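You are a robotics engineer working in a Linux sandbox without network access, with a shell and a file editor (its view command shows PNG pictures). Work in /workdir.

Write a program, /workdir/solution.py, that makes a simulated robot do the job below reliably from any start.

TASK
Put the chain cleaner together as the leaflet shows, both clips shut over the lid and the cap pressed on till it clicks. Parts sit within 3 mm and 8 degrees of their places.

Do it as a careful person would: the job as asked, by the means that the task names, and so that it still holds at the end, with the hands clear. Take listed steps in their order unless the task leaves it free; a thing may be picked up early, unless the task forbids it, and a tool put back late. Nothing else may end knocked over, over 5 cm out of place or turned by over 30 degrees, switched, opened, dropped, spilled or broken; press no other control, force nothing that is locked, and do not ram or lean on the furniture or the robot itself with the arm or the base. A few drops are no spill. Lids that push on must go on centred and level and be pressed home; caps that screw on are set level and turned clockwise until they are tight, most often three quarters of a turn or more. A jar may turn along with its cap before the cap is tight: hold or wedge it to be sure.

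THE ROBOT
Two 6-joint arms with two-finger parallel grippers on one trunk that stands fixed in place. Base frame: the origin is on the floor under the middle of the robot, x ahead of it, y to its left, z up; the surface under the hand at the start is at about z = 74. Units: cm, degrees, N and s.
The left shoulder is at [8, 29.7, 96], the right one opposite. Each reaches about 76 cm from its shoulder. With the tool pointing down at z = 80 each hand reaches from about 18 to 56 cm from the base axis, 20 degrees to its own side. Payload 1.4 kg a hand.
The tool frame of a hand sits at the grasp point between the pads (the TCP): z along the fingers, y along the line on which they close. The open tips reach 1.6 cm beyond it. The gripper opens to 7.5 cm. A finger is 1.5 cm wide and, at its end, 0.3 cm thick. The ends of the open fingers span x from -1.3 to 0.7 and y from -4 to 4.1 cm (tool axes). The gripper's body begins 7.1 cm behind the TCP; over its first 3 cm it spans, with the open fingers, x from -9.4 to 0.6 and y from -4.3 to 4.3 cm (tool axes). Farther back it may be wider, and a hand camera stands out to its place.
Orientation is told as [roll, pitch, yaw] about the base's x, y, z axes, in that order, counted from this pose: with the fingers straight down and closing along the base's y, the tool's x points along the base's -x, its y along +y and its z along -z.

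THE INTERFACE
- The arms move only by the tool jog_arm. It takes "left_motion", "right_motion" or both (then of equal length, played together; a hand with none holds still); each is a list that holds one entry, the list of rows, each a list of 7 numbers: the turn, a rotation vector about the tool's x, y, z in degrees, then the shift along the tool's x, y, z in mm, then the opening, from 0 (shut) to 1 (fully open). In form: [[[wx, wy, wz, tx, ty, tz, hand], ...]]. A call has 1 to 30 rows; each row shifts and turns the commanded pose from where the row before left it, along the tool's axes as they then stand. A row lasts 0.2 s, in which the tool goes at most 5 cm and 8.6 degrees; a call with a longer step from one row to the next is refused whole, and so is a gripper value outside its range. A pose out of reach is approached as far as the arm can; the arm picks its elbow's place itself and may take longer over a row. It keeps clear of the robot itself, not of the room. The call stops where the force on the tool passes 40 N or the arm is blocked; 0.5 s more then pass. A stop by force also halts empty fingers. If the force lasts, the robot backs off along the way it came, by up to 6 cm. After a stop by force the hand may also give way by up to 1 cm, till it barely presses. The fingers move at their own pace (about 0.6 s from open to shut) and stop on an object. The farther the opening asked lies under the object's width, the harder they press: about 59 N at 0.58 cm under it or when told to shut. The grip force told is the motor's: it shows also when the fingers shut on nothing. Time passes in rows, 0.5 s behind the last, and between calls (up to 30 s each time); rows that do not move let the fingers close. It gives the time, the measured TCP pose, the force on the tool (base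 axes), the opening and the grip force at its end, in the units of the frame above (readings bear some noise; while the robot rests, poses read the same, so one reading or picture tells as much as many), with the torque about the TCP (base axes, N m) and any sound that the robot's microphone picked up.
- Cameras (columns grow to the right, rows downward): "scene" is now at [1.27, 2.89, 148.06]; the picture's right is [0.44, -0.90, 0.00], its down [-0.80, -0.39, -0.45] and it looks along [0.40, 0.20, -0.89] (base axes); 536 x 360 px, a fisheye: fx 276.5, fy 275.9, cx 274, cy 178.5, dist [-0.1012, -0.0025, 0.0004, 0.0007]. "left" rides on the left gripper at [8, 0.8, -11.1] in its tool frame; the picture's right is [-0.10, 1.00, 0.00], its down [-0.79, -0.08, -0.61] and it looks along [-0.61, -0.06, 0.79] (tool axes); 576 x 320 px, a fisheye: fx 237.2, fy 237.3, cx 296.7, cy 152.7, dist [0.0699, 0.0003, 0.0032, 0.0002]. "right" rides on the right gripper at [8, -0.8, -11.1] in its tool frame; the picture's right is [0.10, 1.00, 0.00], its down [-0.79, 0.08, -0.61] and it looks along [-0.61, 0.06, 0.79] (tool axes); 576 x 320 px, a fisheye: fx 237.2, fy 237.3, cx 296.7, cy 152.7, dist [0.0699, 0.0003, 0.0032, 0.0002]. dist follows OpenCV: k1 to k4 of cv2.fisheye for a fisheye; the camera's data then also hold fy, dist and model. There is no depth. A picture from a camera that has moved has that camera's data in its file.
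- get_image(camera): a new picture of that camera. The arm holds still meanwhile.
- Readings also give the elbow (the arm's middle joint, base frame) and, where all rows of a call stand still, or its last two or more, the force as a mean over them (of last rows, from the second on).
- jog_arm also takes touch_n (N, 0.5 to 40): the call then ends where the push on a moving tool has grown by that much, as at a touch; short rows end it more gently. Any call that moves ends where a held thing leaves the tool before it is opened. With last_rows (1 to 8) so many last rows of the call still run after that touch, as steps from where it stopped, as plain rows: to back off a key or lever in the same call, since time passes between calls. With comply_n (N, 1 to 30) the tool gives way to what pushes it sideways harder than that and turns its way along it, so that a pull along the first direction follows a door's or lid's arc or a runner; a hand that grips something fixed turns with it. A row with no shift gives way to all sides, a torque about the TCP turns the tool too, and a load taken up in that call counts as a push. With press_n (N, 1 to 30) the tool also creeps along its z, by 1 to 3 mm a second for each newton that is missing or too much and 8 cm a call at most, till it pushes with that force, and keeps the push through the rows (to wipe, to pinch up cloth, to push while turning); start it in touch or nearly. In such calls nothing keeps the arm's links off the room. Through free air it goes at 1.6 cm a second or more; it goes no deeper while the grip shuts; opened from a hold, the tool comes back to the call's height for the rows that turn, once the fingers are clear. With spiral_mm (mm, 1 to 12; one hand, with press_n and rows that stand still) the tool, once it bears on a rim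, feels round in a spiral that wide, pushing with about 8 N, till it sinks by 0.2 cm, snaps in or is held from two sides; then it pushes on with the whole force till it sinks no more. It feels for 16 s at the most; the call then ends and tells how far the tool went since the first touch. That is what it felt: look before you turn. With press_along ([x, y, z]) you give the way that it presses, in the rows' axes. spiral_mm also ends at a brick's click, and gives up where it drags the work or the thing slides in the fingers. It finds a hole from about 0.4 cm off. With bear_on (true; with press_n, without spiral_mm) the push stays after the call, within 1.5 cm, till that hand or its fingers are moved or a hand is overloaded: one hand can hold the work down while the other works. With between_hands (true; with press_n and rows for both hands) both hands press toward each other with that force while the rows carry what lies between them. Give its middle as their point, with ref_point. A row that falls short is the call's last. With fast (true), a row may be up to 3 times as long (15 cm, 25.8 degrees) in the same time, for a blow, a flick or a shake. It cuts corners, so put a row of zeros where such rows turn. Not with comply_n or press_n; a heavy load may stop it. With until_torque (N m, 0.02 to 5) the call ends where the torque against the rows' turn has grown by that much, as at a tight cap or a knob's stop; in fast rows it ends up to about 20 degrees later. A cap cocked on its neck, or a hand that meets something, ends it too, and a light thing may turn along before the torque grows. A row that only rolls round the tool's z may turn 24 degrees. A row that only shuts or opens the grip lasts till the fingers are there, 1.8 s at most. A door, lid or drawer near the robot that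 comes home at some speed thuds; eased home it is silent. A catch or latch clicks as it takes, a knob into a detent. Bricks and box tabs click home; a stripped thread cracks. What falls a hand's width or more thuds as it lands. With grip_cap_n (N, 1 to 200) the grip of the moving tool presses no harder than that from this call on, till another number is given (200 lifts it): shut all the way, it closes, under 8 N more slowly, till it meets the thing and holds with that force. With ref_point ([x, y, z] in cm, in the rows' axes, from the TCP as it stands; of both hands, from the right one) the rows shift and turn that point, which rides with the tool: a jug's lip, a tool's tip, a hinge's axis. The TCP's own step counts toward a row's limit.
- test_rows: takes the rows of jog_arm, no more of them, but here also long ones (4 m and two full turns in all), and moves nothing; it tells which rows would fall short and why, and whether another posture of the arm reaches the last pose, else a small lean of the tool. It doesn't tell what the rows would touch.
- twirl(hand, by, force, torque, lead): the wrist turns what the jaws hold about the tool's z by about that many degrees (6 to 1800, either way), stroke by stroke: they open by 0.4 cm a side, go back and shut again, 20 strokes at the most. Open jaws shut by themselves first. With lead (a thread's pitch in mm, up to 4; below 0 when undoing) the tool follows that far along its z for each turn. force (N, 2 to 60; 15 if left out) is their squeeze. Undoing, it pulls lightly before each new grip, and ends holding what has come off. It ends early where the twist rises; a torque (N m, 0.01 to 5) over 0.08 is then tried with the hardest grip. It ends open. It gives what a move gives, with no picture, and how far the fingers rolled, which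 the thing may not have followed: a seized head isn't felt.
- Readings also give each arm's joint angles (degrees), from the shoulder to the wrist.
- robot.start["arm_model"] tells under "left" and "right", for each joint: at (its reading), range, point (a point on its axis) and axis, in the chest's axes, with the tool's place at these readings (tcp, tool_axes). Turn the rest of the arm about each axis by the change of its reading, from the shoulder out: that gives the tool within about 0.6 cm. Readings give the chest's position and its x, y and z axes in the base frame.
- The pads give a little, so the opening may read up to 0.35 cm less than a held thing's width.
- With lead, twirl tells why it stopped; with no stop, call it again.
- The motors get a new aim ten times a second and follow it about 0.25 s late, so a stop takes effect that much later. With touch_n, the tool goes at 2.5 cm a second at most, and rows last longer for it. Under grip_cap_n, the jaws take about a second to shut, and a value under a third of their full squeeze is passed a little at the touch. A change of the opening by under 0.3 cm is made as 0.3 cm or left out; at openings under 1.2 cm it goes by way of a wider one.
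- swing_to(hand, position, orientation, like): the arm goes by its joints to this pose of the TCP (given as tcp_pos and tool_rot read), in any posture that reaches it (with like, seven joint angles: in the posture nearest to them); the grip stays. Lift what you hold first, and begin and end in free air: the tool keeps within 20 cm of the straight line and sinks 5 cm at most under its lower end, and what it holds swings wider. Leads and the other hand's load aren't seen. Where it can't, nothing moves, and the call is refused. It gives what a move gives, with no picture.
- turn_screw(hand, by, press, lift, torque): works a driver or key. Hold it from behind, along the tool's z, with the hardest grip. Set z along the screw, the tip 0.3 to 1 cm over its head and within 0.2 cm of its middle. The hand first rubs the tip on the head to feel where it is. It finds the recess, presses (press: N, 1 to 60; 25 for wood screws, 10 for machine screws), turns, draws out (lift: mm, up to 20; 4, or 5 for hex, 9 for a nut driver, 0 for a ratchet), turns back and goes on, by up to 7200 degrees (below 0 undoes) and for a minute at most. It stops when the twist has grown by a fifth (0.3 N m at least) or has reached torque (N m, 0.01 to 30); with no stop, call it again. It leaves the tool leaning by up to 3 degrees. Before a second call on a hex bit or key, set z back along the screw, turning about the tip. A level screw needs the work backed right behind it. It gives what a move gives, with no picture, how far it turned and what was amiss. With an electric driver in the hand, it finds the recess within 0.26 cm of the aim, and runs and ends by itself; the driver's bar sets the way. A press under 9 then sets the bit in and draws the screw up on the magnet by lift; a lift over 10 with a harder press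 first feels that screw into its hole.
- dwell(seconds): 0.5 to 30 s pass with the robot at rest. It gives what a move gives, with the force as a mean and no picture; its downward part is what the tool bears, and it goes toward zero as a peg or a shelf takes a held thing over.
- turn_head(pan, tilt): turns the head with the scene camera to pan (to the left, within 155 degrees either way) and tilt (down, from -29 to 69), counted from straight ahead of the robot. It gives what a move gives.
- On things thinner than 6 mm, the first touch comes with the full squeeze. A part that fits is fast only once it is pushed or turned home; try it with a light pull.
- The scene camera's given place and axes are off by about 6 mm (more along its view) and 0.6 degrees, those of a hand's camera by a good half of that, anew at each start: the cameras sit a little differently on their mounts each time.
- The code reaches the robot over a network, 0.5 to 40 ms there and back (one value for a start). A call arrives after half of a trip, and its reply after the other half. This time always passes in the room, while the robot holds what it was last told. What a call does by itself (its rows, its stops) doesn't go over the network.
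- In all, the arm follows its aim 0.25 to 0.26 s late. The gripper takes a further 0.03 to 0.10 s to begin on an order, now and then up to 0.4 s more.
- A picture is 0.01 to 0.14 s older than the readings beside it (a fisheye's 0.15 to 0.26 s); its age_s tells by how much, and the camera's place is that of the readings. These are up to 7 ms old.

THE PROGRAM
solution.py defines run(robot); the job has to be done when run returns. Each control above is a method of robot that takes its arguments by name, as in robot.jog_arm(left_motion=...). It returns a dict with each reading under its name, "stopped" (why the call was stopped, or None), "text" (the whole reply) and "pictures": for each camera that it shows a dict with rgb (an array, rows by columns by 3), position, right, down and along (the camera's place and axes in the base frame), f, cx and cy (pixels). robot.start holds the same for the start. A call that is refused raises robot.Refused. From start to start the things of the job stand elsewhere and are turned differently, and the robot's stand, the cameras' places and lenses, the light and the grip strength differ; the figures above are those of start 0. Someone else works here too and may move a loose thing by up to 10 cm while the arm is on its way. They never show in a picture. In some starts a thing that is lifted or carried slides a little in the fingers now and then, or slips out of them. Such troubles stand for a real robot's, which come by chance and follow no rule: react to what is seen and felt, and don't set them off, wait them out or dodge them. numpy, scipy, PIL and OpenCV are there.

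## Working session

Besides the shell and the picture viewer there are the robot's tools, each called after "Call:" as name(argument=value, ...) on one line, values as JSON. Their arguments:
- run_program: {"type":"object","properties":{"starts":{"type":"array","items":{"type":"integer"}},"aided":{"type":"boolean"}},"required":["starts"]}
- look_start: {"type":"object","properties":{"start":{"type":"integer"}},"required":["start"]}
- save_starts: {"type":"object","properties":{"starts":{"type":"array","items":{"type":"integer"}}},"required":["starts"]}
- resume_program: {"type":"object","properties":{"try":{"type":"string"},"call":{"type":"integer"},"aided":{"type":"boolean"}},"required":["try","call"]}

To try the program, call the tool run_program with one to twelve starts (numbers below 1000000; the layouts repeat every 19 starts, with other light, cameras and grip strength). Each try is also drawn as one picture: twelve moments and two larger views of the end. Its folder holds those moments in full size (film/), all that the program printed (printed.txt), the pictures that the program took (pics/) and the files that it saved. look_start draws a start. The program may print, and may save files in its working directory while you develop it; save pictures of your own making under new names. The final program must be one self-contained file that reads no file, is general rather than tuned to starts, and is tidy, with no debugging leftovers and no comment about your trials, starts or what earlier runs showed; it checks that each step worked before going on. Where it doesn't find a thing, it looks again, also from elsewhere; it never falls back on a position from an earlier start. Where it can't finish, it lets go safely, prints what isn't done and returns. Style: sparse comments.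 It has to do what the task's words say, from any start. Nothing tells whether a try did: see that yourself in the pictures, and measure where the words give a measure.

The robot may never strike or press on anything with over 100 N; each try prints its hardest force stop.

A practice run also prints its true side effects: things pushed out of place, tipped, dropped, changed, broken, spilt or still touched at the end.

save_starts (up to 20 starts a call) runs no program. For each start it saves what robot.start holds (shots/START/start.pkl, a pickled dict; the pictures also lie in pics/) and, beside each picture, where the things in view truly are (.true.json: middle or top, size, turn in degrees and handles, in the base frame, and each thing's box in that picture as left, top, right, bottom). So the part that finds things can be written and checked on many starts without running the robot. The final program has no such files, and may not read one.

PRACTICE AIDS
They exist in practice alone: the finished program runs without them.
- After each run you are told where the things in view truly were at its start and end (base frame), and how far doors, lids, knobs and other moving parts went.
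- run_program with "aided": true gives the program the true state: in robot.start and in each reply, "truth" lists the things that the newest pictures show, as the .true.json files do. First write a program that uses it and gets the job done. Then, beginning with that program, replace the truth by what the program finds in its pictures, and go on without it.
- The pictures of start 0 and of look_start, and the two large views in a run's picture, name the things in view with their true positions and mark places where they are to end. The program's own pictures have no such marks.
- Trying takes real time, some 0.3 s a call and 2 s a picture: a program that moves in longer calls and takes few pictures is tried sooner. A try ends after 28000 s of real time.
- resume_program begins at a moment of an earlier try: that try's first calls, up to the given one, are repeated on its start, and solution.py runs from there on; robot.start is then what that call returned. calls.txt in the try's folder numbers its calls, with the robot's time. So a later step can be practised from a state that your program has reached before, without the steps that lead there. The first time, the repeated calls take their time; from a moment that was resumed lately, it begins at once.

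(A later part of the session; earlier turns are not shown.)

```bash
cd /workdir && cat src/d_picture.py src/g_world.py
```

```text
# ---------------------------------------------------------------- pictures

SHINY = ("steel", "mirror")
USUAL_WOOD = np.float32([0.25, -0.37, 4.5])


class Picture:
    """A fisheye picture, with colours told relative to the table's wood."""

    def __init__(self, data, wood=None):
        self.focal = np.array([data["f"], data["fy"]], float)
        self.middle = np.array([data["cx"], data["cy"]], float) - 0.5
        self.dist = np.array(data["dist"], float)
        self.lens = np.zeros(4)
        axes = np.array([data["right"], data["down"], data["along"]]).T
        self.given = pose(Rotation.from_matrix(axes).as_matrix(), data["position"])
        self.rgb = cv2.GaussianBlur(data["rgb"].astype(np.float32), (0, 0), 0.6)
        self.size = np.array(self.rgb.shape[1::-1])
        log = np.log(self.rgb + 6)
        tone = np.dstack([log[..., 0] - log[..., 1], log[..., 2] - log[..., 1], log.mean(2)])
        self.wood = self.find_wood(tone, wood)
        self.red, self.blue, self.light = np.moveaxis(tone - (USUAL_WOOD if self.wood is None else self.wood), 2, 0)
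        self.maps = {}

    def find_wood(self, tone, known):
        uv = np.mgrid[:self.size[0]:4, :self.size[1]:4].reshape(2, -1).T
        spot = on_plane(self.given, self.ray(uv), TABLE)
        uv = uv[(np.linalg.norm(spot[:, :2] - (43, 10), axis=1) < 22) & self.shows(uv)]
        tones = tone[uv[:, 1], uv[:, 0]]
        if known is None:
            tones = tones[tones[:, 0] - tones[:, 1] > 0.15]
        else:
            tones = tones[np.abs(tones[:, :2] - known[:2]).max(1) < 0.12]
        if len(tones) < 200:
            return known
        wood = np.median(tones, 0)
        return wood if known is None else np.r_[known[:2], wood[2]]

    def project(self, p, lens=None):
        lens = self.lens if lens is None else lens
        r = np.hypot(p[..., 0], p[..., 1]) + 1e-9
        t = np.arctan2(r, p[..., 2])
        return p[..., :2] * (t * self.stretch(t, lens) / r)[..., None] * self.focal + self.middle + lens[2:]

    def stretch(self, t, lens):
        k, u = self.dist, t * t
        return 1 + lens[0] + u * (k[0] + lens[1] + u * (k[1] + u * (k[2] + u * k[3])))

    def ray(self, uv):
        m = (np.asarray(uv, float) - self.middle - self.lens[2:]) / self.focal
        d = np.linalg.norm(m, axis=-1) + 1e-9
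        t = d
        for _ in range(8):
            t = np.minimum(d / self.stretch(t, self.lens), 1.6)
        return np.concatenate([m * (np.sin(t) / d)[..., None], np.cos(t)[..., None]], -1)

    def shows(self, uv, border=3):
        inside = ((uv >= border) & (uv < self.size - border - 1)).all(-1)
        return inside & (np.linalg.norm(uv - self.middle, axis=-1) < 255)

    def likeness(self, colour):
        if colour not in self.maps:
            self.maps[colour] = self.classify(colour).astype(np.float32)
        return self.maps[colour]

    def classify(self, colour):
        red, blue, light = self.red, self.blue, self.light
        cool = blue - red

        def over(value, limit, soft):
            return sigmoid((value - limit) / soft)

        if colour == "blue":
            return over(cool, 0.85, 0.1)
        if colour == "clear":
            return over(cool, 0.42, 0.06) * over(-cool, -1.5, 0.1) * over(light, -0.45, 0.1)
        if colour == "yellow":
            return over(-blue - 1.5 * red, 0.2, 0.04) * over(-red - 0.05 * blue, -0.08, 0.025) * over(-blue, 0.03, 0.03)
        if colour == "orange":
            return over(red, 0.17, 0.03) * over(-blue, -0.1, 0.05)
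        if colour == "paint":
            return np.maximum(over(cool, 0.62, 0.03) * over(-light, 0.2, 0.03), over(red, 0.45, 0.03))
        if colour == "wood":
            return over(-np.abs(red + 0.6 * blue), -0.1, 0.02) * over(-np.abs(blue), -0.2, 0.03) * over(light, -0.9, 0.1)
        if colour == "table":
            red, blue = (cv2.GaussianBlur(m, (0, 0), 1.2) for m in (red, blue))
            return over(-np.abs(red + 0.3 * blue), -0.045, 0.008) * over(-np.abs(blue + 0.02), -0.09, 0.01)
        if colour in SHINY:
            near = [cv2.medianBlur(np.uint8(np.clip(128 + 100 * m, 0, 255)), 31) / 100 - 1.28 for m in (cool, light)]
            if colour == "steel":
                return over(cool - np.minimum(near[0], 0.08), 0.13, 0.03) * over(-cool, -0.95, 0.08) * over(light, -0.8, 0.1)
            return over(near[1] - light, 0.1, 0.04) * over(-np.abs(cool + 0.15), -0.28, 0.04) * over(light, -1.2, 0.1)
        neutral = over(cool, 0.13, 0.05) * over(-cool, -0.9, 0.08)
        if colour == "black":
            return np.maximum(neutral, over(-np.abs(cool), -0.9, 0.08) * over(-light, 1.0, 0.1)) * over(-light, 0.3, 0.1)
        if colour == "pale":
            return neutral * over(light, -0.55, 0.1)
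        if colour == "paper":
            return over(cool, 0.25, 0.05) * over(light, 0.3, 0.05)
        return neutral * over(cool, 0.22, 0.05) * over(-light, -0.3, 0.1)

    def find_edges(self, uv, normal, reach, colour, outline):
        """The best edge within reach along each normal: its offset and a weight."""
        s = np.arange(-reach - 2, reach + 2.01, 0.5)
        path = uv[:, None] + s[None, :, None] * normal[:, None]
        rgb, like = sample(self.rgb, path), sample(self.likeness(colour), path)
        step, hue = rgb[:, 5:-3] - rgb[:, 3:-5], unit(rgb[:, 4:-4] + 5)
        before, after, s = like[:, :-8], like[:, 8:], s[4:-4]
        if colour in SHINY:
            fits = np.ones_like(before)
        else:
            fits = np.where(outline[:, None], before * (1 - 0.85 * after), before * after)
            step -= 0.6 * outline[:, None, None] * hue * (step * hue).sum(2, keepdims=True)
        g = np.linalg.norm(step, axis=2)
        score = np.zeros_like(g)
        score[:, 1:-1] = (g[:, 1:-1] >= g[:, 2:]) & (g[:, 1:-1] > g[:, :-2])
        score *= fits * g * g / (g * g + 40)
        i = np.arange(len(uv))
        j = (score * np.sqrt(g) * np.exp(-0.7 * (s / reach) ** 2)).argmax(1).clip(1, len(s) - 2)
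        a, b, c = g[i, j - 1], g[i, j], g[i, j + 1]
        return s[j] + 0.25 * np.clip((a - c) / (a - 2 * b + c - 1e-6), -1, 1), score[i, j] * (score[i, j] > 0.12)


def on_plane(camera, rays, z):
    d = rays @ camera[:3, :3].T
    return camera[:3, 3] + d * ((z - camera[2, 3]) / np.minimum(d[..., 2:], -1e-3))


# ---------------------------------------------------------------- what is where

KINDS = {"tub": "tub", "magnet": "magnet", "sponge": "sponge", "brush 1": "brush", "paddle": "paddle",
         "brush 2": "brush", "handle": "handle", "lid": "lid", "cap": "cap"}
REST = {"brush": 1.65, "paddle": 1.65}
PERIOD = {"tub": 360, "handle": 360, "magnet": 0, "cap": 0}
PLAY = np.array([0.12, 0.1, 0.1, 0.2, 0.15, 0.15])


def spread(x, y, z, roll, pitch, yaw):
    return np.r_[x, y, z, np.radians([roll, pitch, yaw])]


def clip_pose(side, angle):
    return shift(HINGE[0], side * HINGE[1], HINGE[2]) @ turn(z=90 - 90 * side) @ turn(x=-angle)


class Thing:
    def __init__(self, name, kind):
        self.name, self.kind, self.parent, self.T, self.last = name, kind, None, None, None
        self.pads = self.width = None
        self.rest = REST.get(kind, 0.0)
        self.shape(MODELS[kind])

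    def shape(self, solids):
        self.solids = [(solid, np.eye(4)) for solid in solids]

    def on_table(self, x, y, yaw):
        return shift(x, y, TABLE + self.rest) @ turn(z=yaw)

    def cloud(self):
        return np.concatenate([apply(local, solid.cloud) for solid, local in self.solids])


class World:
    """Kalman filter over the errors of arms and cameras and the poses of the things."""

    def __init__(self, arms):
        self.arms, self.things = arms, {name: Thing(name, kind) for name, kind in KINDS.items()}
        self.mounts, self.wood, self.latest, self.clips, self.calibrated = {}, {}, {}, {}, set()
        lens = np.array([0.004, 0.002, 0.6, 0.6])
        blocks = {("mount", "scene"): spread(0.6, 0.6, 0.9, 0.6, 0.6, 0.6), ("lens", "scene"): lens}
        for hand in HANDS:
            blocks["arm", hand] = np.r_[[2.0] * 6, 0.1, 0.15, 0.5, 0.08, 0.03, 0.03, 0.06, 0.06, 0.05]
            blocks["play", hand], blocks["lens", hand] = PLAY, lens
            blocks["base", hand] = spread(0.3, 0.3, 0.3, 0.4, 0.6, 0.2)
            blocks["mount", hand] = spread(0.35, 0.35, 0.5, 0.4, 0.4, 0.4)
        blocks.update({name: np.zeros(6) for name in self.things})
        ends = np.cumsum([len(b) for b in blocks.values()])
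        self.slot = {key: slice(end - len(b), end) for (key, b), end in zip(blocks.items(), ends)}
        self.P = np.diag(np.concatenate(list(blocks.values())) ** 2)
        self.x = np.zeros(len(self.P))
        for hand in HANDS:
            self.x[self.slot["arm", hand]][9:] = (-0.35, -0.05, -0.03, -0.15, -0.17, -0.1)
        self.set_clips({1: 80, -1: 80})

    def set_clips(self, angles):
        self.clips.update(angles)
        self.things["tub"].solids[1:] = [(MODELS["clip"][0], clip_pose(s, a)) for s, a in self.clips.items()]

    def factors(self, hand, q, lag):
        return np.c_[np.eye(6), np.diag(self.arms[hand].kin.gravity(q))[:, 1:4], np.diag(lag.clip(-2.5, 2.5))]

    def joint_error(self, hand, q, lag, x=None):
        x = self.x if x is None else x
        return self.factors(hand, q, lag) @ x[self.slot["arm", hand]] + x[self.slot["play", hand]]

    def base(self, hand, x=None):
        foot = shift(*self.arms[hand].kin.foot, 92)
        return foot @ twist((self.x if x is None else x)[self.slot["base", hand]]) @ inv(foot), foot

    def frame(self, name, x=None):
        """Pose of a hand or a thing, and how the state moves it."""
        x = self.x if x is None else x
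        if name is None:
            return np.eye(4), np.zeros((6, len(x)))
        if name in self.things:
            thing = self.things[name]
            T, J = self.frame(thing.parent, x)
            T = T @ thing.T @ twist(x[self.slot[name]])
            J[:, self.slot[name]] = adjoint(T)
            return T, J
        arm = self.arms[name]
        A = self.factors(name, arm.q, arm.aim - arm.q)
        q = arm.q + A @ x[self.slot["arm", name]] + x[self.slot["play", name]]
        base, foot = self.base(name, x)
        J = np.zeros((6, len(x)))
        J[:, self.slot["play", name]] = arm.kin.jacobian(q, np.zeros(3))
        J[:, self.slot["arm", name]] = J[:, self.slot["play", name]] @ A
        J[:, self.slot["base", name]] = adjoint(foot)
        return base @ arm.kin.forward(q), J

    def pose(self, name):
        return self.frame(name)[0]

    def known(self, name):
        return name not in self.things or self.things[name].T is not None and self.known(self.things[name].parent)

    def root(self, name):
        """The hand or the loose thing that a thing rides with."""
        while name in self.things and self.things[name].parent is not None:
            name = self.things[name].parent
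        return name

    def assembly(self, name):
        """The solids of a thing and of all that is fitted to it, with their poses in its frame."""
        fitted = [(child, thing) for child, thing in self.things.items() if thing.parent == name]
        return self.things[name].solids + [(solid, thing.T @ T) for child, thing in fitted for solid, T in self.assembly(child)]

    def camera(self, picture, x=None):
        x = self.x if x is None else x
        name = picture.camera
        T, J = self.frame(None if name == "scene" else name, x)
        T = T @ (picture.given if name == "scene" else self.mounts[name]) @ twist(x[self.slot["mount", name]])
        J[:, self.slot["mount", name]] = adjoint(T)
        picture.lens = x[self.slot["lens", name]]
        return T, J

    def picture(self, camera, data):
        picture = Picture(data, self.wood.get(camera))
        picture.camera, self.latest[camera] = camera, picture
        if picture.wood is not None:
            self.wood.setdefault(camera, picture.wood)
        if camera in HANDS and camera not in self.mounts:
            self.mounts[camera] = inv(self.arms[camera].kin.forward(self.arms[camera].q)) @ picture.given
        if camera in HANDS and camera not in self.calibrated and self.arms[camera].width > 3:
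            self.calibrate(picture)
        return picture

    def fade(self, key, keep, sigma):
        s = self.slot[key]
        self.x[s] *= keep
        self.P[s] *= keep[:, None]
        self.P[:, s] *= keep
        self.P[s, s] += np.diag(sigma ** 2)

    def arm_moved(self, hand, travel, steered):
        keep = np.exp(-0.07 * np.minimum(steered, 1) - travel / 15)
        self.fade(("play", hand), keep, PLAY * np.sqrt(1 - keep ** 2))

    def loosen(self, name, sigma, axes=np.eye(4)):
        A = adjoint(axes) * sigma
        self.P[self.slot[name], self.slot[name]] += A @ A.T

    def put(self, name, parent, T, sigma):
        self.things[name].parent, self.things[name].T = parent, T
        self.fade(name, np.zeros(6), sigma)

    def hand_over(self, name, parent, symmetry=np.eye(4)):
        """Lets a thing ride with another parent, from where it is now."""
        (T, J), (B, JB) = self.frame(name), self.frame(parent)
        T = T @ symmetry
        F = np.eye(len(self.x))
        F[self.slot[name]] = adjoint(inv(T)) @ (J - JB)
        self.P = F @ self.P @ F.T
        self.things[name].parent, self.things[name].T = parent, inv(B) @ T

    def bodies(self, x=None):
        """Every solid whose place is known: owner, solid, pose and Jacobian."""
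        out = []
        for name, thing in self.things.items():
            if self.known(name):
                T, J = self.frame(name, x)
                out += [(name, solid, T @ local, J) for solid, local in thing.solids]
        for hand, arm in self.arms.items():
            T, J = self.frame(hand, x)
            out += [(hand, MODELS[part][0], T @ shift(y=side * arm.width / 2), J)
                    for part, side in (("finger+", 1), ("finger-", -1), ("palm", 0))]
        return out

    @staticmethod
    def visible(picture, camera, bodies, k, creases=True):
        """Edge points of body k in view: place, outward direction, whether against another colour."""
        _, solid, T, _ = bodies[k]
        eye = camera[:3, 3]
        p, out, outline = solid.edges(apply(inv(T), eye), creases and solid.colour in ("blue", "grey"))
        spacing = 0.17 * picture.focal[0] / np.linalg.norm(apply(T, solid.centre) - eye)
        keep = picture.shows(picture.project(apply(inv(camera) @ T, p)))
        keep &= np.arange(len(p)) % max(1, int(2 / spacing)) == 0
        p, out, outline = p[keep], out[keep], outline[keep]
        gap = 0.17 * 2 / spacing
        rays = np.concatenate([apply(T, p + d * out) - eye for d in (0, gap, -gap)])
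        hidden, same = np.zeros(len(p), bool), np.zeros(len(p), bool)
        for j, (_, other, B, _) in enumerate(bodies):
            t = other.hit(apply(inv(B), eye), rays @ B[:3, :3]).reshape(3, -1)
            hidden |= (t[0] < 1) | (t[1] < 0.98) | ((t[2] < 0.98) & (j != k))
            if other.colour == solid.colour or other.colour in SHINY and solid.colour in SHINY:
                same |= np.isfinite(t[1])
        hidden |= same & (solid.colour not in ("blue", "grey", "yellow") or not creases)
        return p[~hidden], out[~hidden], (outline & ~same)[~hidden]

    @staticmethod
    def image_of(picture, T, p, out):
        uv = picture.project(apply(T, p))
        return uv, unit(picture.project(apply(T, p + 0.01 * out)) - uv)

    @staticmethod
    def match(picture, camera, mine, others, window, on_wood=False):
        """Slides the silhouette of some bodies over the colours. Gives score, shift and share in view."""
        corners = np.concatenate([picture.project(apply(inv(camera) @ T, solid.corners)) for _, solid, T, _ in mine])
        low, high = corners.min(0), corners.max(0)
        if (high < 0).any() or (low > picture.size).any() or (high - low).max() > 600:
            return 0.0, np.zeros(2), 0.0
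        step = max(0.7, np.sqrt(np.prod(high - low + 1) / 1100))
        n = int(np.ceil(window / step))
        wide = np.dstack(np.meshgrid(*[np.arange(a - (n + 4) * step, b + (n + 5) * step, step) for a, b in zip(low, high)]))
        grid = wide[n:len(wide) - n, n:wide.shape[1] - n]
        rays = picture.ray(grid.reshape(-1, 2)) @ camera[:3, :3].T
        depth = np.array([solid.hit(apply(inv(T), camera[:3, 3]), rays @ T[:3, :3]) for _, solid, T, _ in mine + others])
        depth = depth.reshape(-1, *grid.shape[:2])
        whole, shown = np.isfinite(depth[:len(mine)]).any(0), picture.shows(grid)
        inside = [whole & shown & (depth.argmin(0) == k) for k in range(len(mine))]
        ring = ndimage.binary_dilation(whole, iterations=4) & ~ndimage.binary_dilation(whole) & shown
        for (_, solid, _, _), d in zip(others, depth[len(mine):]):
            if on_wood or solid.colour in (None, mine[0][1].colour):
                ring &= np.isinf(d)
        if np.sum(inside) < 8:
            return 0.0, np.zeros(2), 0.0

        def total(colour, mask):
            return cv2.matchTemplate(sample(picture.likeness(colour), wide), np.float32(mask), cv2.TM_CCORR)

        fill = sum(total(b[1].colour, mask) for b, mask in zip(mine, inside)) / np.sum(inside)
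        around = total("wood" if on_wood else mine[0][1].colour, ring) / max(ring.sum(), 1)
        score = fill * (around if on_wood else 1 - around)
        d = np.mgrid[-n:n + 1, -n:n + 1]
        best = np.unravel_index((score * np.exp(-0.04 * (d * d).sum(0) / (n * n + 1))).argmax(), score.shape)
        return float(score[best]), (np.array(best[::-1]) - n) * step, np.sum(inside) / whole.sum()

    def bare_share(self, picture, name):
        """How much of a thing the picture shows."""
        bodies = self.bodies()
        return self.match(picture, self.camera(picture)[0], [b for b in bodies if b[0] == name], [b for b in bodies if b[0] != name], 0)[2]

    def rows(self, picture, view, body, p, normal):
        """Image of edge points, and how the state moves them along their normals."""
        (camera, JC), (_, _, T, J) = view, body
        spot = apply(T, p)
        local = apply(inv(camera), spot)
        uv = picture.project(local)
        pull = np.stack([((picture.project(local + 1e-3 * e) - uv) * normal).sum(1) for e in np.eye(3)], 1) * 1e3
        pull = pull @ camera[:3, :3].T
        rows = np.c_[pull, np.cross(spot, pull)] @ (J - JC)
        for i, e in enumerate(np.eye(4), self.slot["lens", picture.camera].start):
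            rows[:, i] = ((picture.project(local, picture.lens + 1e-3 * e) - uv) * normal).sum(1) * 1e3
        return uv, rows

    def calibrate(self, picture):
        """Finds how a hand's camera sits on its mount, from the fingers in its picture."""
        hand, fits = picture.camera, []
        for depth in (-0.9, -0.45, 0, 0.45, 0.9, 1.35):
            start = self.x.copy()
            start[self.slot["mount", hand]][2] += depth
            start = self.fit(picture, [hand], start=start)[0]
            fits.append(self.fit(picture, [hand], False, start))
        x, P, share = max(fits, key=lambda fit: fit[2][hand] or 0)
        say("    calibrate", hand, np.round([f[2][hand] * 100 for f in fits]), 10 * x[self.slot["mount", hand]][:3])  #D
        if (share[hand] or 0) > 0.62:
            self.accept(x, P)
            self.calibrated.add(hand)

    def fit(self, picture, names, slide=True, start=None):
        """Fits the named things to a picture. Gives the new state, and each one's share of edges found
        (None where it is out of view)."""
        x, seen, offsets = self.x if start is None else start, {}, {}
        view, bodies = self.camera(picture, x), self.bodies(x)
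        groups = {name: [k for k, b in enumerate(bodies) if b[0] == name and b[1].colour] for name in names}
        for name, which in groups.items():
            centre = np.tile(bodies[which[0]][1].centre, (2, 1))
            rows = self.rows(picture, view, bodies[which[0]], centre, np.eye(2))[1]
            doubt = np.sqrt(np.diag(rows @ self.P @ rows.T).max())
            offsets[name] = np.zeros(2)
            if slide and doubt > 1.5:
                others = [b for b in bodies if b[0] != name]
                score, offset, _ = self.match(picture, view[0], [bodies[k] for k in which], others, min(3 * doubt + 2, 45))
                offsets[name] = offset * (score > 0.3)
        for n, reach in enumerate((5, 4, 3, 2, 1.5, 1.5)):
            view, bodies, found = self.camera(picture, x), self.bodies(x), {}
            for name, which in groups.items():
                parts = []
                for k in which:
                    if n in (0, 1, 3):
                        seen[k] = self.visible(picture, view[0], bodies, k, creases=n > 2)
                    p, out, outline = seen[k]
                    if len(p):
                        normal = self.image_of(picture, inv(view[0]) @ bodies[k][2], p, out)[1]
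                        uv, rows = self.rows(picture, view, bodies[k], p, normal)
                        lead = offsets[name] * (n == 0)
                        miss, weight = picture.find_edges(uv + lead, normal, reach, bodies[k][1].colour, outline)
                        parts.append((rows, miss + normal @ lead, weight, outline, normal, uv))
                if parts:
                    found[name] = [np.concatenate(column) for column in zip(*parts)]
            new, P = self.solve(x, found, reach, trust=n == 0)
            x, step = new, new - x
        share = dict.fromkeys(names)
        for name, (rows, miss, weight, outline, *_) in found.items():
            good = (weight > 0.2) & (np.abs(miss - rows @ step) < 1)
            if outline.sum() > 9:
                share[name] = good[outline].sum() / (outline.sum() + 3)
        self.found = found  #D
        return x, P, share

    def solve(self, x, found, reach, trust):
        step = np.zeros(len(x))
        for n in range(3):
            H, g = np.zeros_like(self.P), np.zeros(len(x))
            for rows, miss, weight, outline, normal, _ in found.values():
                if n or not trust:
                    weight = weight / (1 + ((miss - rows @ step) / (0.3 * reach)) ** 2) ** (1 + (n > 0))
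                weight = weight * np.where(outline, 1, 0.5)
                weight = weight / (0.3 * reach) ** 2 / (1 + weight.sum() / 80)
                # Blur swells or shifts a whole outline; that must not pass for distance.
                bias = np.c_[0.25 * outline, 0.1 * normal]
                B, R = bias * weight[:, None], rows * weight[:, None]
                R -= B @ np.linalg.solve(np.eye(3) + bias.T @ B, B.T @ rows)
                H += R.T @ rows
                g += R.T @ miss
            P = np.linalg.solve(np.eye(len(x)) + self.P @ H, self.P)
            step = self.x - x + P @ (g + H @ (x - self.x))
        return x + step, (P + P.T) / 2

    def accept(self, x, P):
        self.x, self.P = x.copy(), P
        for name, thing in self.things.items():
            if thing.T is not None:
                thing.T = thing.T @ twist(self.x[self.slot[name]])
            self.x[self.slot[name]] = 0
```

```bash
cd /workdir && cat src/i_find.py src/j_plan.py
```

```text
# ---------------------------------------------------------------- finding things

CELLS = np.moveaxis(np.mgrid[10:90.0, -50:70.0], 0, 2)
CELLS = np.dstack([CELLS, np.full(CELLS.shape[:2], TABLE)])
SURE = {"paddle": 1.15}


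def in_reach(p):
    return (p[..., 0] > 17) & (p[..., 0] < 84) & (p[..., 1] > -38) & (p[..., 1] < 58)


class Finder:
    """Searches pictures for the things, and maps what else stands on the table."""

    def __init__(self, world):
        self.world = world
        self.bare = np.zeros(CELLS.shape[:2], bool)
        self.seen, self.paper, self.paint = (self.bare.copy() for _ in range(3))
        self.eye = self.room = None

    def covered(self, eye, bodies):
        rays = (CELLS - eye).reshape(-1, 3)
        hidden = sum(np.isfinite(solid.hit(apply(inv(T), eye), rays @ T[:3, :3])) for _, solid, T, _ in bodies)
        return ndimage.binary_dilation(hidden.reshape(self.bare.shape) > 0, np.ones((3, 3)), 2)

    def map(self, picture):
        camera = self.world.camera(picture)[0]
        uv = picture.project(apply(inv(camera), CELLS))
        free = picture.shows(uv, 6) & (unit(CELLS - camera[:3, 3])[..., 2] < -0.5)
        free &= ~self.covered(camera[:3, 3], self.world.bodies())
        self.bare |= free & (sample(picture.likeness("table"), uv) > 0.5)
        self.paint |= free & (sample(picture.likeness("paint"), uv) > 0.5)
        if picture.camera == "scene":
            self.eye = camera[:3, 3]
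            self.seen |= free
            self.paper |= free & (sample(picture.likeness("paper"), uv) > 0.5)
        self.build()

    def explain(self, name):
        self.seen &= ~self.covered(self.eye, [b for b in self.world.bodies() if b[0] == name])
        self.build()

    def block(self, points):
        """Marks the table under some points as taken."""
        near = np.linalg.norm(CELLS[:, :, None, :2] - points[::3, :2], axis=3).min(2) < 1.5
        self.seen, self.bare = self.seen | near, self.bare & ~near
        self.build()

    def build(self):
        """Large white patches are upright sheets, painted ones may be stands; the other clutter counts as low."""
        clutter = ndimage.binary_opening(self.seen & ~self.bare, np.ones((2, 2)))
        sheets = ndimage.label(ndimage.binary_closing(self.paper & ~self.bare, iterations=3) & clutter)[0]
        large = np.bincount(sheets.ravel())[sheets] * (sheets > 0) > 130
        tall = ndimage.binary_dilation(ndimage.binary_fill_holes(large), iterations=3, mask=clutter)
        stands = ndimage.binary_dilation(ndimage.binary_opening(self.paint & clutter, np.ones((2, 2))), iterations=2)
        self.room = [ndimage.distance_transform_edt(~m) - ndimage.distance_transform_edt(m) if m.any() else np.full(m.shape, 99)
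                     for m in (clutter, stands, tall)]

    def clearance(self, p):
        """Distance of points from the clutter."""
        at = (p[:, :2] - CELLS[0, 0, :2])[:, ::-1]
        low, stands, tall = (sample(np.float32(room), at) for room in self.room)
        z = p[:, 2] - TABLE
        return np.min([np.maximum(low, z - 4.2), np.maximum(stands, z - 17), np.maximum(tall + 0.15 * z, z - 28)], 0)

    def blind_spots(self):
        """Places all over the table, beginning with those where most is unexplained."""
        table = ndimage.binary_closing(self.bare, iterations=5) & in_reach(CELLS)
        doubt, spots = ndimage.gaussian_filter(np.float32(table & ~self.bare), 3) + 1e-3 * table, []
        while doubt.max() > 5e-4 and len(spots) < 10:
            spots.append(CELLS[np.unravel_index(doubt.argmax(), doubt.shape)])
            doubt[np.linalg.norm(CELLS - spots[-1], axis=2) < 14] = 0
        return spots

    def seeds(self, picture, camera, thing, rest, others, count):
        """Places on the table where a patch of the thing's colour lies."""
        solid = thing.solids[0][0]
        centre = apply(rest, solid.centre)
        uv = np.moveaxis(np.mgrid[:picture.size[1], :picture.size[0]][::-1], 0, 2)[::2, ::2]
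        spots = on_plane(camera, picture.ray(uv), TABLE + centre[2])
        usable = in_reach(spots) & picture.shows(uv)
        if not usable.any():
            return []
        size = min(solid.radius, 0.4 * solid.radius + 0.6) * picture.focal[0] / (camera[2, 3] - TABLE) / 1.3
        like = np.max([picture.likeness(s.colour) for s, _ in self.world.assembly(thing.name) if s.radius >= solid.radius], 0)
        wood = picture.likeness("wood")
        response = cv2.GaussianBlur(like, (0, 0), 0.5 * size) * cv2.GaussianBlur(wood, (0, 0), 2 * size + 1)
        response = response[::2, ::2] * usable
        peaks = (response == ndimage.maximum_filter(response, 2 * int(0.6 * size + 1) + 1)) & (response > 0.05)
        spots = spots[peaks][np.argsort(-response[peaks])]
        for _, other, T, _ in others:
            spots = spots[~(other.hit(apply(inv(T), camera[:3, 3]), (spots - camera[:3, 3]) @ T[:3, :3]) < 1.1)]
        return spots[:count]

    def rate(self, picture, camera, thing, T, others, window):
        """Score of a pose on the table, and the pose slid to where it fits best."""
        mine = [(None, solid, T @ local, None) for solid, local in self.world.assembly(thing.name)]
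        centre = apply(T, mine[0][1].centre)
        scale = picture.focal[0] / np.linalg.norm(centre - camera[:3, 3])
        score, offset, share = self.world.match(picture, camera, mine, others, window * scale, on_wood=True)
        moved = on_plane(camera, picture.ray(picture.project(apply(inv(camera), centre)) + offset), centre[2])
        return score * min(1.0, 0.3 + share), shift(*(moved - centre)) @ T

    def settle(self, picture, camera, thing, T, others, period):
        """The best few turns and shifts of a pose on the table, with their scores."""
        def turned(T, angle, window):
            return self.rate(picture, camera, thing, shift(*T[:3, 3]) @ turn(z=angle) @ shift(*-T[:3, 3]) @ T, others, window)

        tries = [turned(T, a, 0.4 + 0.5 * thing.solids[0][0].radius) for a in np.arange(0, max(min(period, 180), 1), 22.5)]
        scores = np.array([score for score, _ in tries])
        peaks = (scores >= np.maximum(np.roll(scores, 1), np.roll(scores, -1))) & (scores > max(0.2, 0.88 * scores.max()))
        out = []
        for i in np.flatnonzero(peaks)[:3]:
            for flip in (0, 180) if period == 360 else (0,):
                best = turned(tries[i][1], flip, 1.0)
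                for angle in (10, 5, 2.5) if period else ():
                    best = max([best] + [turned(best[1], a, 0.5) for a in (-angle, angle)], key=lambda t: t[0])
                out.append(best)
        return out

    def search(self, picture, name, count=4):
        """Poses on the table at which the picture may show the thing, best first."""
        thing, camera = self.world.things[name], self.world.camera(picture)[0]
        others = [b for b in self.world.bodies() if b[0] != name and self.world.root(b[0]) != name]
        found = []
        rest, period = shift(z=thing.rest), PERIOD.get(thing.kind, 180)
        for spot in self.seeds(picture, camera, thing, rest, others, count):
            if all(np.linalg.norm(spot[:2] - T[:2, 3]) > 0.8 * thing.solids[0][0].radius for _, T in found):
                found += self.settle(picture, camera, thing, shift(*spot[:2], TABLE) @ rest, others, period)
        return sorted(found, key=lambda t: -t[0])

    def identify(self, picture, name):
        """Takes the thing into the world if a hand's picture shows it beyond doubt."""
        world, thing = self.world, self.world.things[name]
        before, best = (world.x.copy(), world.P.copy(), thing.parent, thing.T), (SURE.get(thing.kind, 1.35),)
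        for score, T in self.search(picture, name)[:4]:
            if score > 0.42 and np.linalg.norm(T[:3, 3] - picture.given[:3, 3]) < 46:
                world.put(name, None, T, spread(2, 2, 0.01, 0.1, 0.1, 6))
                x, P, share = world.fit(picture, [name], slide=False)
                others = [b for b in world.bodies(x) if b[0] != name and world.root(b[0]) != name]
                quality = (share[name] or 0) + self.rate(picture, world.camera(picture, x)[0], thing, world.frame(name, x)[0], others, 0)[0]
                say("      identify", name, T[:2, 3], round(yaw_of(T)), round(score, 2), round(quality, 2))  #D
                if quality > best[0]:
                    best = quality, T, x, P
        world.x, world.P, thing.parent, thing.T = before
        if len(best) > 1:
            thing.parent, thing.T = None, best[1]
            world.accept(*best[2:])
            self.explain(name)
        return len(best) > 1


# ---------------------------------------------------------------- planning

AROUND = range(0, 360, 15)
# Ways to grip: point in the thing, how far the tips go past it, width, turns of the tool, cost.
# The first one, with its first turn, is the grip for fitting the part.
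WHEEL_GRIPS = [((0, 0, 1.25), 0.4, 1.8, (0,), 0), ((0, 0, 0.1), 0.6, 3.3, (90, 270), 1)]
GRIPS = {
    "tub": [((-2.7, 0, 4.2), 0.6, 4.4, (0, 180), 0), ((3.6, 0, 4.3), 0.6, 4.4, (0, 180), 1.5)],
    "magnet": [((0, 0, 1.75), 0.45, 1.6, (270,), 0)],
    "sponge": [((0, 0, 4.85), 0.45, 3.6, (0,), 0), ((0, 0, 4.2), 0.6, 2.0, (90,), 0.3)],
    "brush": WHEEL_GRIPS,
    "paddle": WHEEL_GRIPS,
    "handle": [((0, 0.3, 1.1), 0.7, 2.1, (270, 90), 0)],
    "lid": [((-1.5, 0, 2.25), 0.5, 4.4, (0,), 0), ((0, 0, 3.4), 0.4, 1.3, AROUND[:12], 1.5)],
    "cap": [((0, 0, 0.75), 0.45, 2.1, (0,), 0)],
}
FITTING_TILTS = {"magnet": (-8, 0), "handle": (-3, 5), "sponge": (0, 15), "lid": (0, 12), "cap": (0, 15)}
TILTS = (0, 15, 30, 40, 48, 56, 64, -15)
APART = 3.0
LENS = (8.4, 0, -12)
BALLS = np.array([[*LENS, 2.4], [3.5, 0, -12, 2.2], [-4.4, 0, -9.5, 5.2], [-4.4, 0, -15, 4.2]])
FINGER_BALLS = np.array([[0, 0.2, 0.9, 0.9], [-0.9, 0.4, -1, 1.6], [-1.2, 1.1, -4.3, 2.2], [-4, 0.9, -3.8, 2.0], [-8, 1.2, -5.2, 2.1]])


def grasp(point, depth, yaw, tilt):
    return shift(*point) @ turn(z=yaw) @ turn(y=-tilt) @ pose(DOWN) @ shift(z=depth - 1.6)


def symmetries(kind):
    turns = [turn(z=a) for a in {0: AROUND, 180: (0, 180), 360: (0,)}[PERIOD.get(kind, 180)]]
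    return [S @ turn(y=-a) for S in turns for a in TILTS] if kind in REST else turns


def other(hand):
    return HANDS[hand == "left"]


def home(q):
    return np.r_[min(q[0], 50), PARK[1:5], q[5]]


class Pick:
    def __init__(self, cost, hand, symmetry, grip, width):
        self.cost, self.hand, self.symmetry, self.grip, self.width = cost, hand, symmetry, grip, width
        self.opening = min(OPEN, width + 1.7)


class Planner:
    def __init__(self, rig, finder):
        self.rig, self.world, self.finder = rig, rig.world, finder
        self.random = np.random.default_rng(0)
        self.fingers = [MODELS[name][0].cloud for name in ("finger+", "finger-")]

    def obstacles(self, *without):
        return [b for b in self.world.bodies() if b[0] not in HANDS + without and self.world.root(b[0]) not in without]

    @staticmethod
    def distance(p, obstacles):
        d = np.full(len(p), 9.0)
        for _, solid, T, _ in obstacles:
            near = np.linalg.norm(p - apply(T, solid.centre), axis=1) < solid.radius + 7
            if near.any():
                d[near] = np.minimum(d[near], solid.distance(apply(inv(T), p[near])))
        return d

    def balls(self, hand, q, width):
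        """The arm and hand as spheres: centres and radii."""
        _, joints, T = self.rig.arms[hand].kin.chain(q)
        own = np.concatenate([BALLS] + [(FINGER_BALLS + (0, width / 2, 0, 0)) * (1, s, 1, 1) for s in (-1, 1)])
        links = np.concatenate([np.linspace(a, b, 6)[1:] for a, b in zip(joints[1:5], joints[2:])])
        return apply(self.world.base(hand)[0], np.r_[apply(T, own[:, :3]), links]), np.r_[own[:, 3], np.full(len(links), 4.2)]

    def claim(self, hand, q=None, width=None):
        """The spheres where the robot reckons them, with the room that it keeps around its links."""
        arm = self.rig.arms[hand]
        read = arm.q if q is None else q - self.world.joint_error(hand, q, np.zeros(6))
        centres, radii = self.balls(hand, read, arm.width if width is None else width)
        return apply(inv(self.world.base(hand)[0]), centres), radii + (np.arange(len(radii)) >= 14)

    @staticmethod
    def apart(a, b):
        return (np.linalg.norm(a[0][:, None] - b[0], axis=2) - a[1][:, None] - b[1]).min()

    def near_body(self, hand, q):
        centres, radii = self.balls(hand, q, OPEN)
        return q[2] > 142 or q[0] > 70 or (centres[:14, 0] - radii[:14]).min() < 17

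    def strain(self, hand, T, margin=2.0):
        """Joint angles for a pose and a cost that grows toward the joints' limits, or None."""
        q = self.rig.solve(hand, T, margin)
        if q is None:
            return None
        kin = self.rig.arms[hand].kin
        room = np.r_[np.minimum(q - kin.low, kin.high - q), q[2] - 25, 150 - q[2], 75 - q[0]].clip(0)
        return q, np.exp(-room / 8).sum() + (abs(q[4] - 90) / 70) ** 2 + (q[5] / 170) ** 2

    def hand_cost(self, hand, T, opening, obstacles, near_body=np.inf, margin=0.3):
        """Cost of bringing the hand down to a pose; infinite where it would not fit."""
        found = self.strain(hand, T)
        if found is None or self.rig.solve(hand, shift(z=4) @ T) is None:
            return np.inf
        tips = np.concatenate([apply(T @ shift(y=s * opening / 2), cloud) for s, cloud in zip((1, -1), self.fingers)])
        centres, radii = (np.delete(v, np.s_[4:14], 0) for v in self.balls(hand, found[0], opening))
        fine = min(self.distance(tips + (0, 0, up), obstacles).min() for up in (0, 2))
        coarse = (np.minimum(self.distance(centres, obstacles), centres[:, 2] - TABLE) - radii).min()
        clutter = min(self.finder.clearance(tips).min(), (self.finder.clearance(centres) - radii).min())
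        if fine < margin or coarse < 0.2 or tips[:, 2].min() < TABLE + 0.1 or clutter < -2.5:
            return np.inf
        return (found[1] + (tilt_of(T) / 45) ** 2 + 1.5 * max(0, 1.2 - fine) + max(0, 1.5 - coarse)
                + 1.2 * max(0, 1.5 - clutter) + (near_body if self.near_body(hand, found[0]) else 0))

    def permitted(self, hand, T, opening):
        ends = [self.rig.solve(hand, shift(z=up) @ T, -2) for up in (4, -0.3)]
        if ends[0] is None or ends[1] is None:
            return False
        path = self.rig.joint_path(hand, [home(ends[0])] + ends)
        return not any(self.near_body(hand, q) for q in ends) or self.rig.hindrance(hand, path, opening) in (None, "arm")

    def picks(self, name, hand, fitting, count=1, at=None):
        """Ways to take a thing, best first."""
        thing = self.world.things[name]
        at, obstacles, out = self.world.pose(name) if at is None else at, self.obstacles(name), []
        for i, (point, depth, width, yaws, cost) in enumerate(GRIPS[thing.kind][:1 if fitting else None]):
            rolls = thing.kind in REST
            tilts = FITTING_TILTS.get(thing.kind, (0,)) if fitting or (rolls and i == 0) else TILTS
            for symmetry in [np.eye(4)] if rolls and i else symmetries(thing.kind):
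                for yaw in yaws[:1 if fitting else None]:
                    for k, tilt in enumerate(tilts):
                        T = at @ symmetry @ grasp(point, depth, yaw, tilt)
                        low = apply(T, np.array([[0.55, 0, 1.6], [-0.55, 0, 1.6]]))[:, 2].min()
                        T = shift(z=max(0, TABLE + 0.28 - low)) @ T
                        pick = Pick(cost + 0.4 * k * fitting, hand, symmetry, inv(at @ symmetry) @ T, width)
                        pick.cost += self.hand_cost(hand, T, pick.opening, obstacles, np.inf if fitting else 1.5, 0.0 if thing.parent else 0.3)
                        out.append(pick)
        out = sorted((p for p in out if p.cost < np.inf), key=lambda p: p.cost)[:40]
        return list(islice((p for p in out if self.permitted(hand, at @ p.symmetry @ p.grip, p.opening)), count))

    def work_zone(self, tub):
        """Points on the table that the tub, its handle and the fingers around them need."""
        zone = np.r_[np.mgrid[-8:9:2, -5:6:2].reshape(2, -1).T, np.mgrid[-6:-1:2, -12:-5:2].reshape(2, -1).T, [[6, -7], [8, -7]]]
        return apply(tub, np.c_[zone, np.full(len(zone), 0.8)])

    def in_the_way(self, tub):
        zone = self.work_zone(tub)
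        return [name for name, thing in self.world.things.items() if name != "tub" and thing.T is not None and thing.parent is None
                and self.distance(zone, [b for b in self.obstacles() if b[0] == name]).min() < 1.6]

    def work_cost(self, tub):
        """How awkward it is to fit the parts with the tub in this pose."""
        offset = tub[:2, 3] - self.rig.arms["left"].kin.foot
        radius, azimuth = np.linalg.norm(offset), np.degrees(np.arctan2(offset[1], offset[0]))
        room = self.finder.clearance(np.r_[self.work_zone(tub), apply(tub, box(9, 11, -2, 2, 6.5, 6.5))]).min()
        return (((radius - 31) / 6) ** 2 + ((azimuth + 24) / 16) ** 2 + (wrap(yaw_of(tub) - azimuth) / 12) ** 2
                + 4 * max(0, 2 - room) + 3 * max(0, 35.5 - tub[0, 3]))

    def work_pose(self):
        foot = self.rig.arms["left"].kin.foot
        poses = [shift(*foot, TABLE) @ turn(z=a) @ shift(x=r) for a in range(-44, 5, 4) for r in np.arange(27, 40, 1.5)]
        poses = sorted(poses, key=self.work_cost)[:60]
        return min(poses, key=lambda T: self.work_cost(T) + 1.5 * len(self.in_the_way(T)))

    def spots(self, name, tub):
        """Free places on the table near the left arm, best first: cost and pose."""
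        thing, obstacles, out = self.world.things[name], self.obstacles(name), []
        zone, cloud = self.work_zone(tub), thing.cloud()[::3]
        foot = self.rig.arms["left"].kin.foot
        for x, y in np.mgrid[24:56:2.5, -14:52:2.5].reshape(2, -1).T:
            radius = np.linalg.norm((x, y) - foot)
            for yaw in range(0, min(PERIOD.get(thing.kind, 180), 360) or 1, 30) if 24 < radius < 49 else ():
                T = thing.on_table(x, y, yaw)
                p = apply(T, cloud)
                room = min(self.finder.clearance(p * (1, 1, 0)).min() - 1, np.linalg.norm(p[:, None, :2] - zone[:, :2], axis=2).min() - 0.5)
                if room > 1.5:
                    room = min(room, self.distance(p, obstacles).min())
                if room > 1.5:
                    out.append((((radius - 36) / 11) ** 2 + 0.5 * max(0, 4.5 - room), T))
        return sorted(out, key=lambda t: t[0])

    def transfer(self, name, goals, then_fit):
        """The best way to carry a thing to one of the goals: a pick, and the pose in which it is put down."""
        thing, obstacles = self.world.things[name], self.obstacles(name)
        picks = sorted((p for hand in HANDS for p in self.picks(name, hand, False, 8)), key=lambda p: p.cost)
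        turns = np.arange(0, 360, PERIOD.get(thing.kind, 180) or 30)
        best = (np.inf, None, None)
        for cost, goal in goals:
            if not picks or cost + picks[0].cost > best[0]:
                break
            ways = []
            for pick in picks:
                for T in (goal @ turn(z=a) @ pick.symmetry for a in turns):
                    found = self.strain(pick.hand, T @ pick.grip)
                    if found is not None:
                        ways.append((pick.cost + found[1], pick, T))
            for _, pick, T in sorted(ways, key=lambda w: w[0])[:3]:
                total = cost + pick.cost + 0.7 * self.hand_cost(pick.hand, T @ pick.grip, pick.opening, obstacles)
                if total < best[0] and then_fit:
                    total += min([p.cost for p in self.picks(name, "left", True, at=goal)] + [8])
                if total < best[0]:
                    best = total, pick, T
        return best

    def set_down(self, name, goals):
        """The best of the goals for a thing as it is held."""
        thing, obstacles = self.world.things[name], self.obstacles(name)
        turns, ways = np.arange(0, 360, PERIOD.get(thing.kind, 180) or 30), []
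        for cost, goal in goals:
            for T in (goal @ turn(z=a) for a in turns):
                found = self.strain(thing.parent, T @ inv(thing.T))
                ways += [] if found is None else [(cost + found[1], cost, T)]
        ways = [(cost + self.hand_cost(thing.parent, T @ inv(thing.T), thing.width + 1.5, obstacles), T)
                for _, cost, T in sorted(ways, key=lambda w: w[0])[:60]]
        return min(ways + [(1e3, None)], key=lambda w: w[0])[1]

    def room(self, centres, radii, obstacles):
        free = np.minimum(self.distance(centres, obstacles), self.finder.clearance(centres))
        return (np.minimum(free, centres[:, 2] - TABLE) - radii).min()

    def view(self, hand, points, wish, opening=OPEN, keep_clear=(), blockers=(), aside=0):
        """Joint angles from which the hand's camera sees some points well. wish gives the cost of a direction."""
        mount, obstacles, now = self.world.mounts[hand], self.obstacles(), self.rig.joints(hand)
        target, picture = points.mean(0), self.world.latest[hand]
        low, high = np.array([(19, -360, 17, -100, 12, -aside), (36, 720, 88, 100, 22, aside)])

        def judge(choice):
            distance, azimuth, elevation, roll, above, beside = choice
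            sight = turn(z=azimuth) @ turn(y=elevation - 90) @ turn(z=roll) @ pose(DOWN)
            eye = shift(*target) @ sight @ shift(z=-distance)
            tool = eye @ turn(x=beside) @ turn(y=above) @ shift(*-mount[:3, 3])
            found = self.strain(hand, tool, 4)
            if found is None:
                return np.inf, None, choice
            (q, cost), eye = found, eye[:3, 3]
            claim = self.claim(hand, q, opening)
            fault = max(0, 3.3 - self.room(*self.balls(hand, q, opening), obstacles)) + 3 * self.near_body(hand, q)
            fault += max([0] + [APART + 0.6 - self.apart(claim, b) for b in keep_clear])
            fault += sum(3 * (solid.hit(apply(inv(T), eye), (target - eye)[None] @ T[:3, :3])[0] < 1) for _, solid, T, _ in blockers)
            cost += distance / 6 + wish(sight[:3, 2]) + np.abs(q - now).sum() / 400 + (beside / 60) ** 2
            cost += 4 * np.mean(~picture.shows(picture.project(apply(inv(tool @ mount), points)), 10))
            return cost + 4 * fault, q if fault < 0.6 else None, choice

        found = [judge(self.random.uniform(low, high)) for _ in range(500)]
        for size in (1, 1, 0.6, 0.6, 0.3, 0.3) if keep_clear else (0.6,):
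            found = sorted(found, key=lambda t: t[0])[:10]
            found += [judge(np.clip(self.random.normal(choice, size * np.array([3, 20, 8, 20, 3, 12])), low, high))
                      for _, _, choice in found for _ in range(12)]
        say("      view", min(found, key=lambda t: t[0])) if keep_clear else 0  #D
        return min([t[:2] for t in found if t[1] is not None] + [(np.inf, None)], key=lambda t: t[0])

    def route(self, hand, goal, opening, shun):
        """A joint path to the goal that keeps clear of the table's things, its distance from the other arm,
        and what would still hinder it."""
        rig, start = self.rig, self.rig.joints(hand)
        kin, obstacles, width = rig.arms[hand].kin, self.obstacles(hand), rig.arms[hand].width if opening is None else opening
        held = [apply(thing.T, thing.cloud()[::4]) for thing in self.world.things.values() if thing.parent == hand]
        base, partner = self.world.base(hand)[0], self.claim(other(hand))

        def room(q):
            centres, radii = self.balls(hand, q, width)
            for cloud in held:
                centres, radii = np.r_[centres, apply(base @ kin.forward(q), cloud)], np.r_[radii, np.zeros(len(cloud))]
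            return self.room(centres, radii, obstacles), min(self.apart(b, partner) for b in ((centres, radii), self.claim(hand, q, width)))

        def raised(q, height):
            T = base @ kin.forward(q)
            up = rig.solve(hand, shift(z=max(0, TABLE + height - T[2, 3])) @ T)
            return [] if up is None or T[2, 3] > TABLE + height - 1 else [up]

        ends, best = (room(start)[0], room(goal)[0]), (-np.inf,)
        for vias in ([], raised(start, 12) + raised(goal, 12), raised(start, 18) + raised(goal, 18),
                     raised(start, 14) + [home(start)] + raised(goal, 14), raised(start, 14) + [home(goal)] + raised(goal, 14),
                     raised(start, 14) + [home(start), home(goal)] + raised(goal, 14), [home(start), home(goal)]):
            path = rig.joint_path(hand, vias + [goal])
            gone = np.r_[0, np.cumsum(np.linalg.norm(np.diff([kin.forward(q)[:3, 3] for q in path], axis=0), axis=1))]
            needed = np.minimum(3.0, np.minimum(ends[0] + 0.3 * gone, ends[1] + 0.3 * (gone[-1] - gone)) - 0.4)
            free, apart = np.array([room(q) for q in path]).T
            worth, apart, hindrance = min(0, (free - needed).min()), apart.min(), None
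            if worth > best[0] and (apart < 8 or any(self.near_body(hand, q) for q in path)):
                hindrance = rig.hindrance(hand, path, width)
                worth, apart = worth - 50 * (hindrance not in (None, "arm")), min(apart, -8) if hindrance == "arm" else apart
            worth += shun * min(0, apart - APART)
            if worth > best[0]:
                best = worth, path, apart, hindrance
            if worth == 0:
                break
        say("      route", hand, round(best[0], 1), len(best[1]), round(best[2], 1)) if best[0] < 0 else 0  #D
        return best[1:]
```

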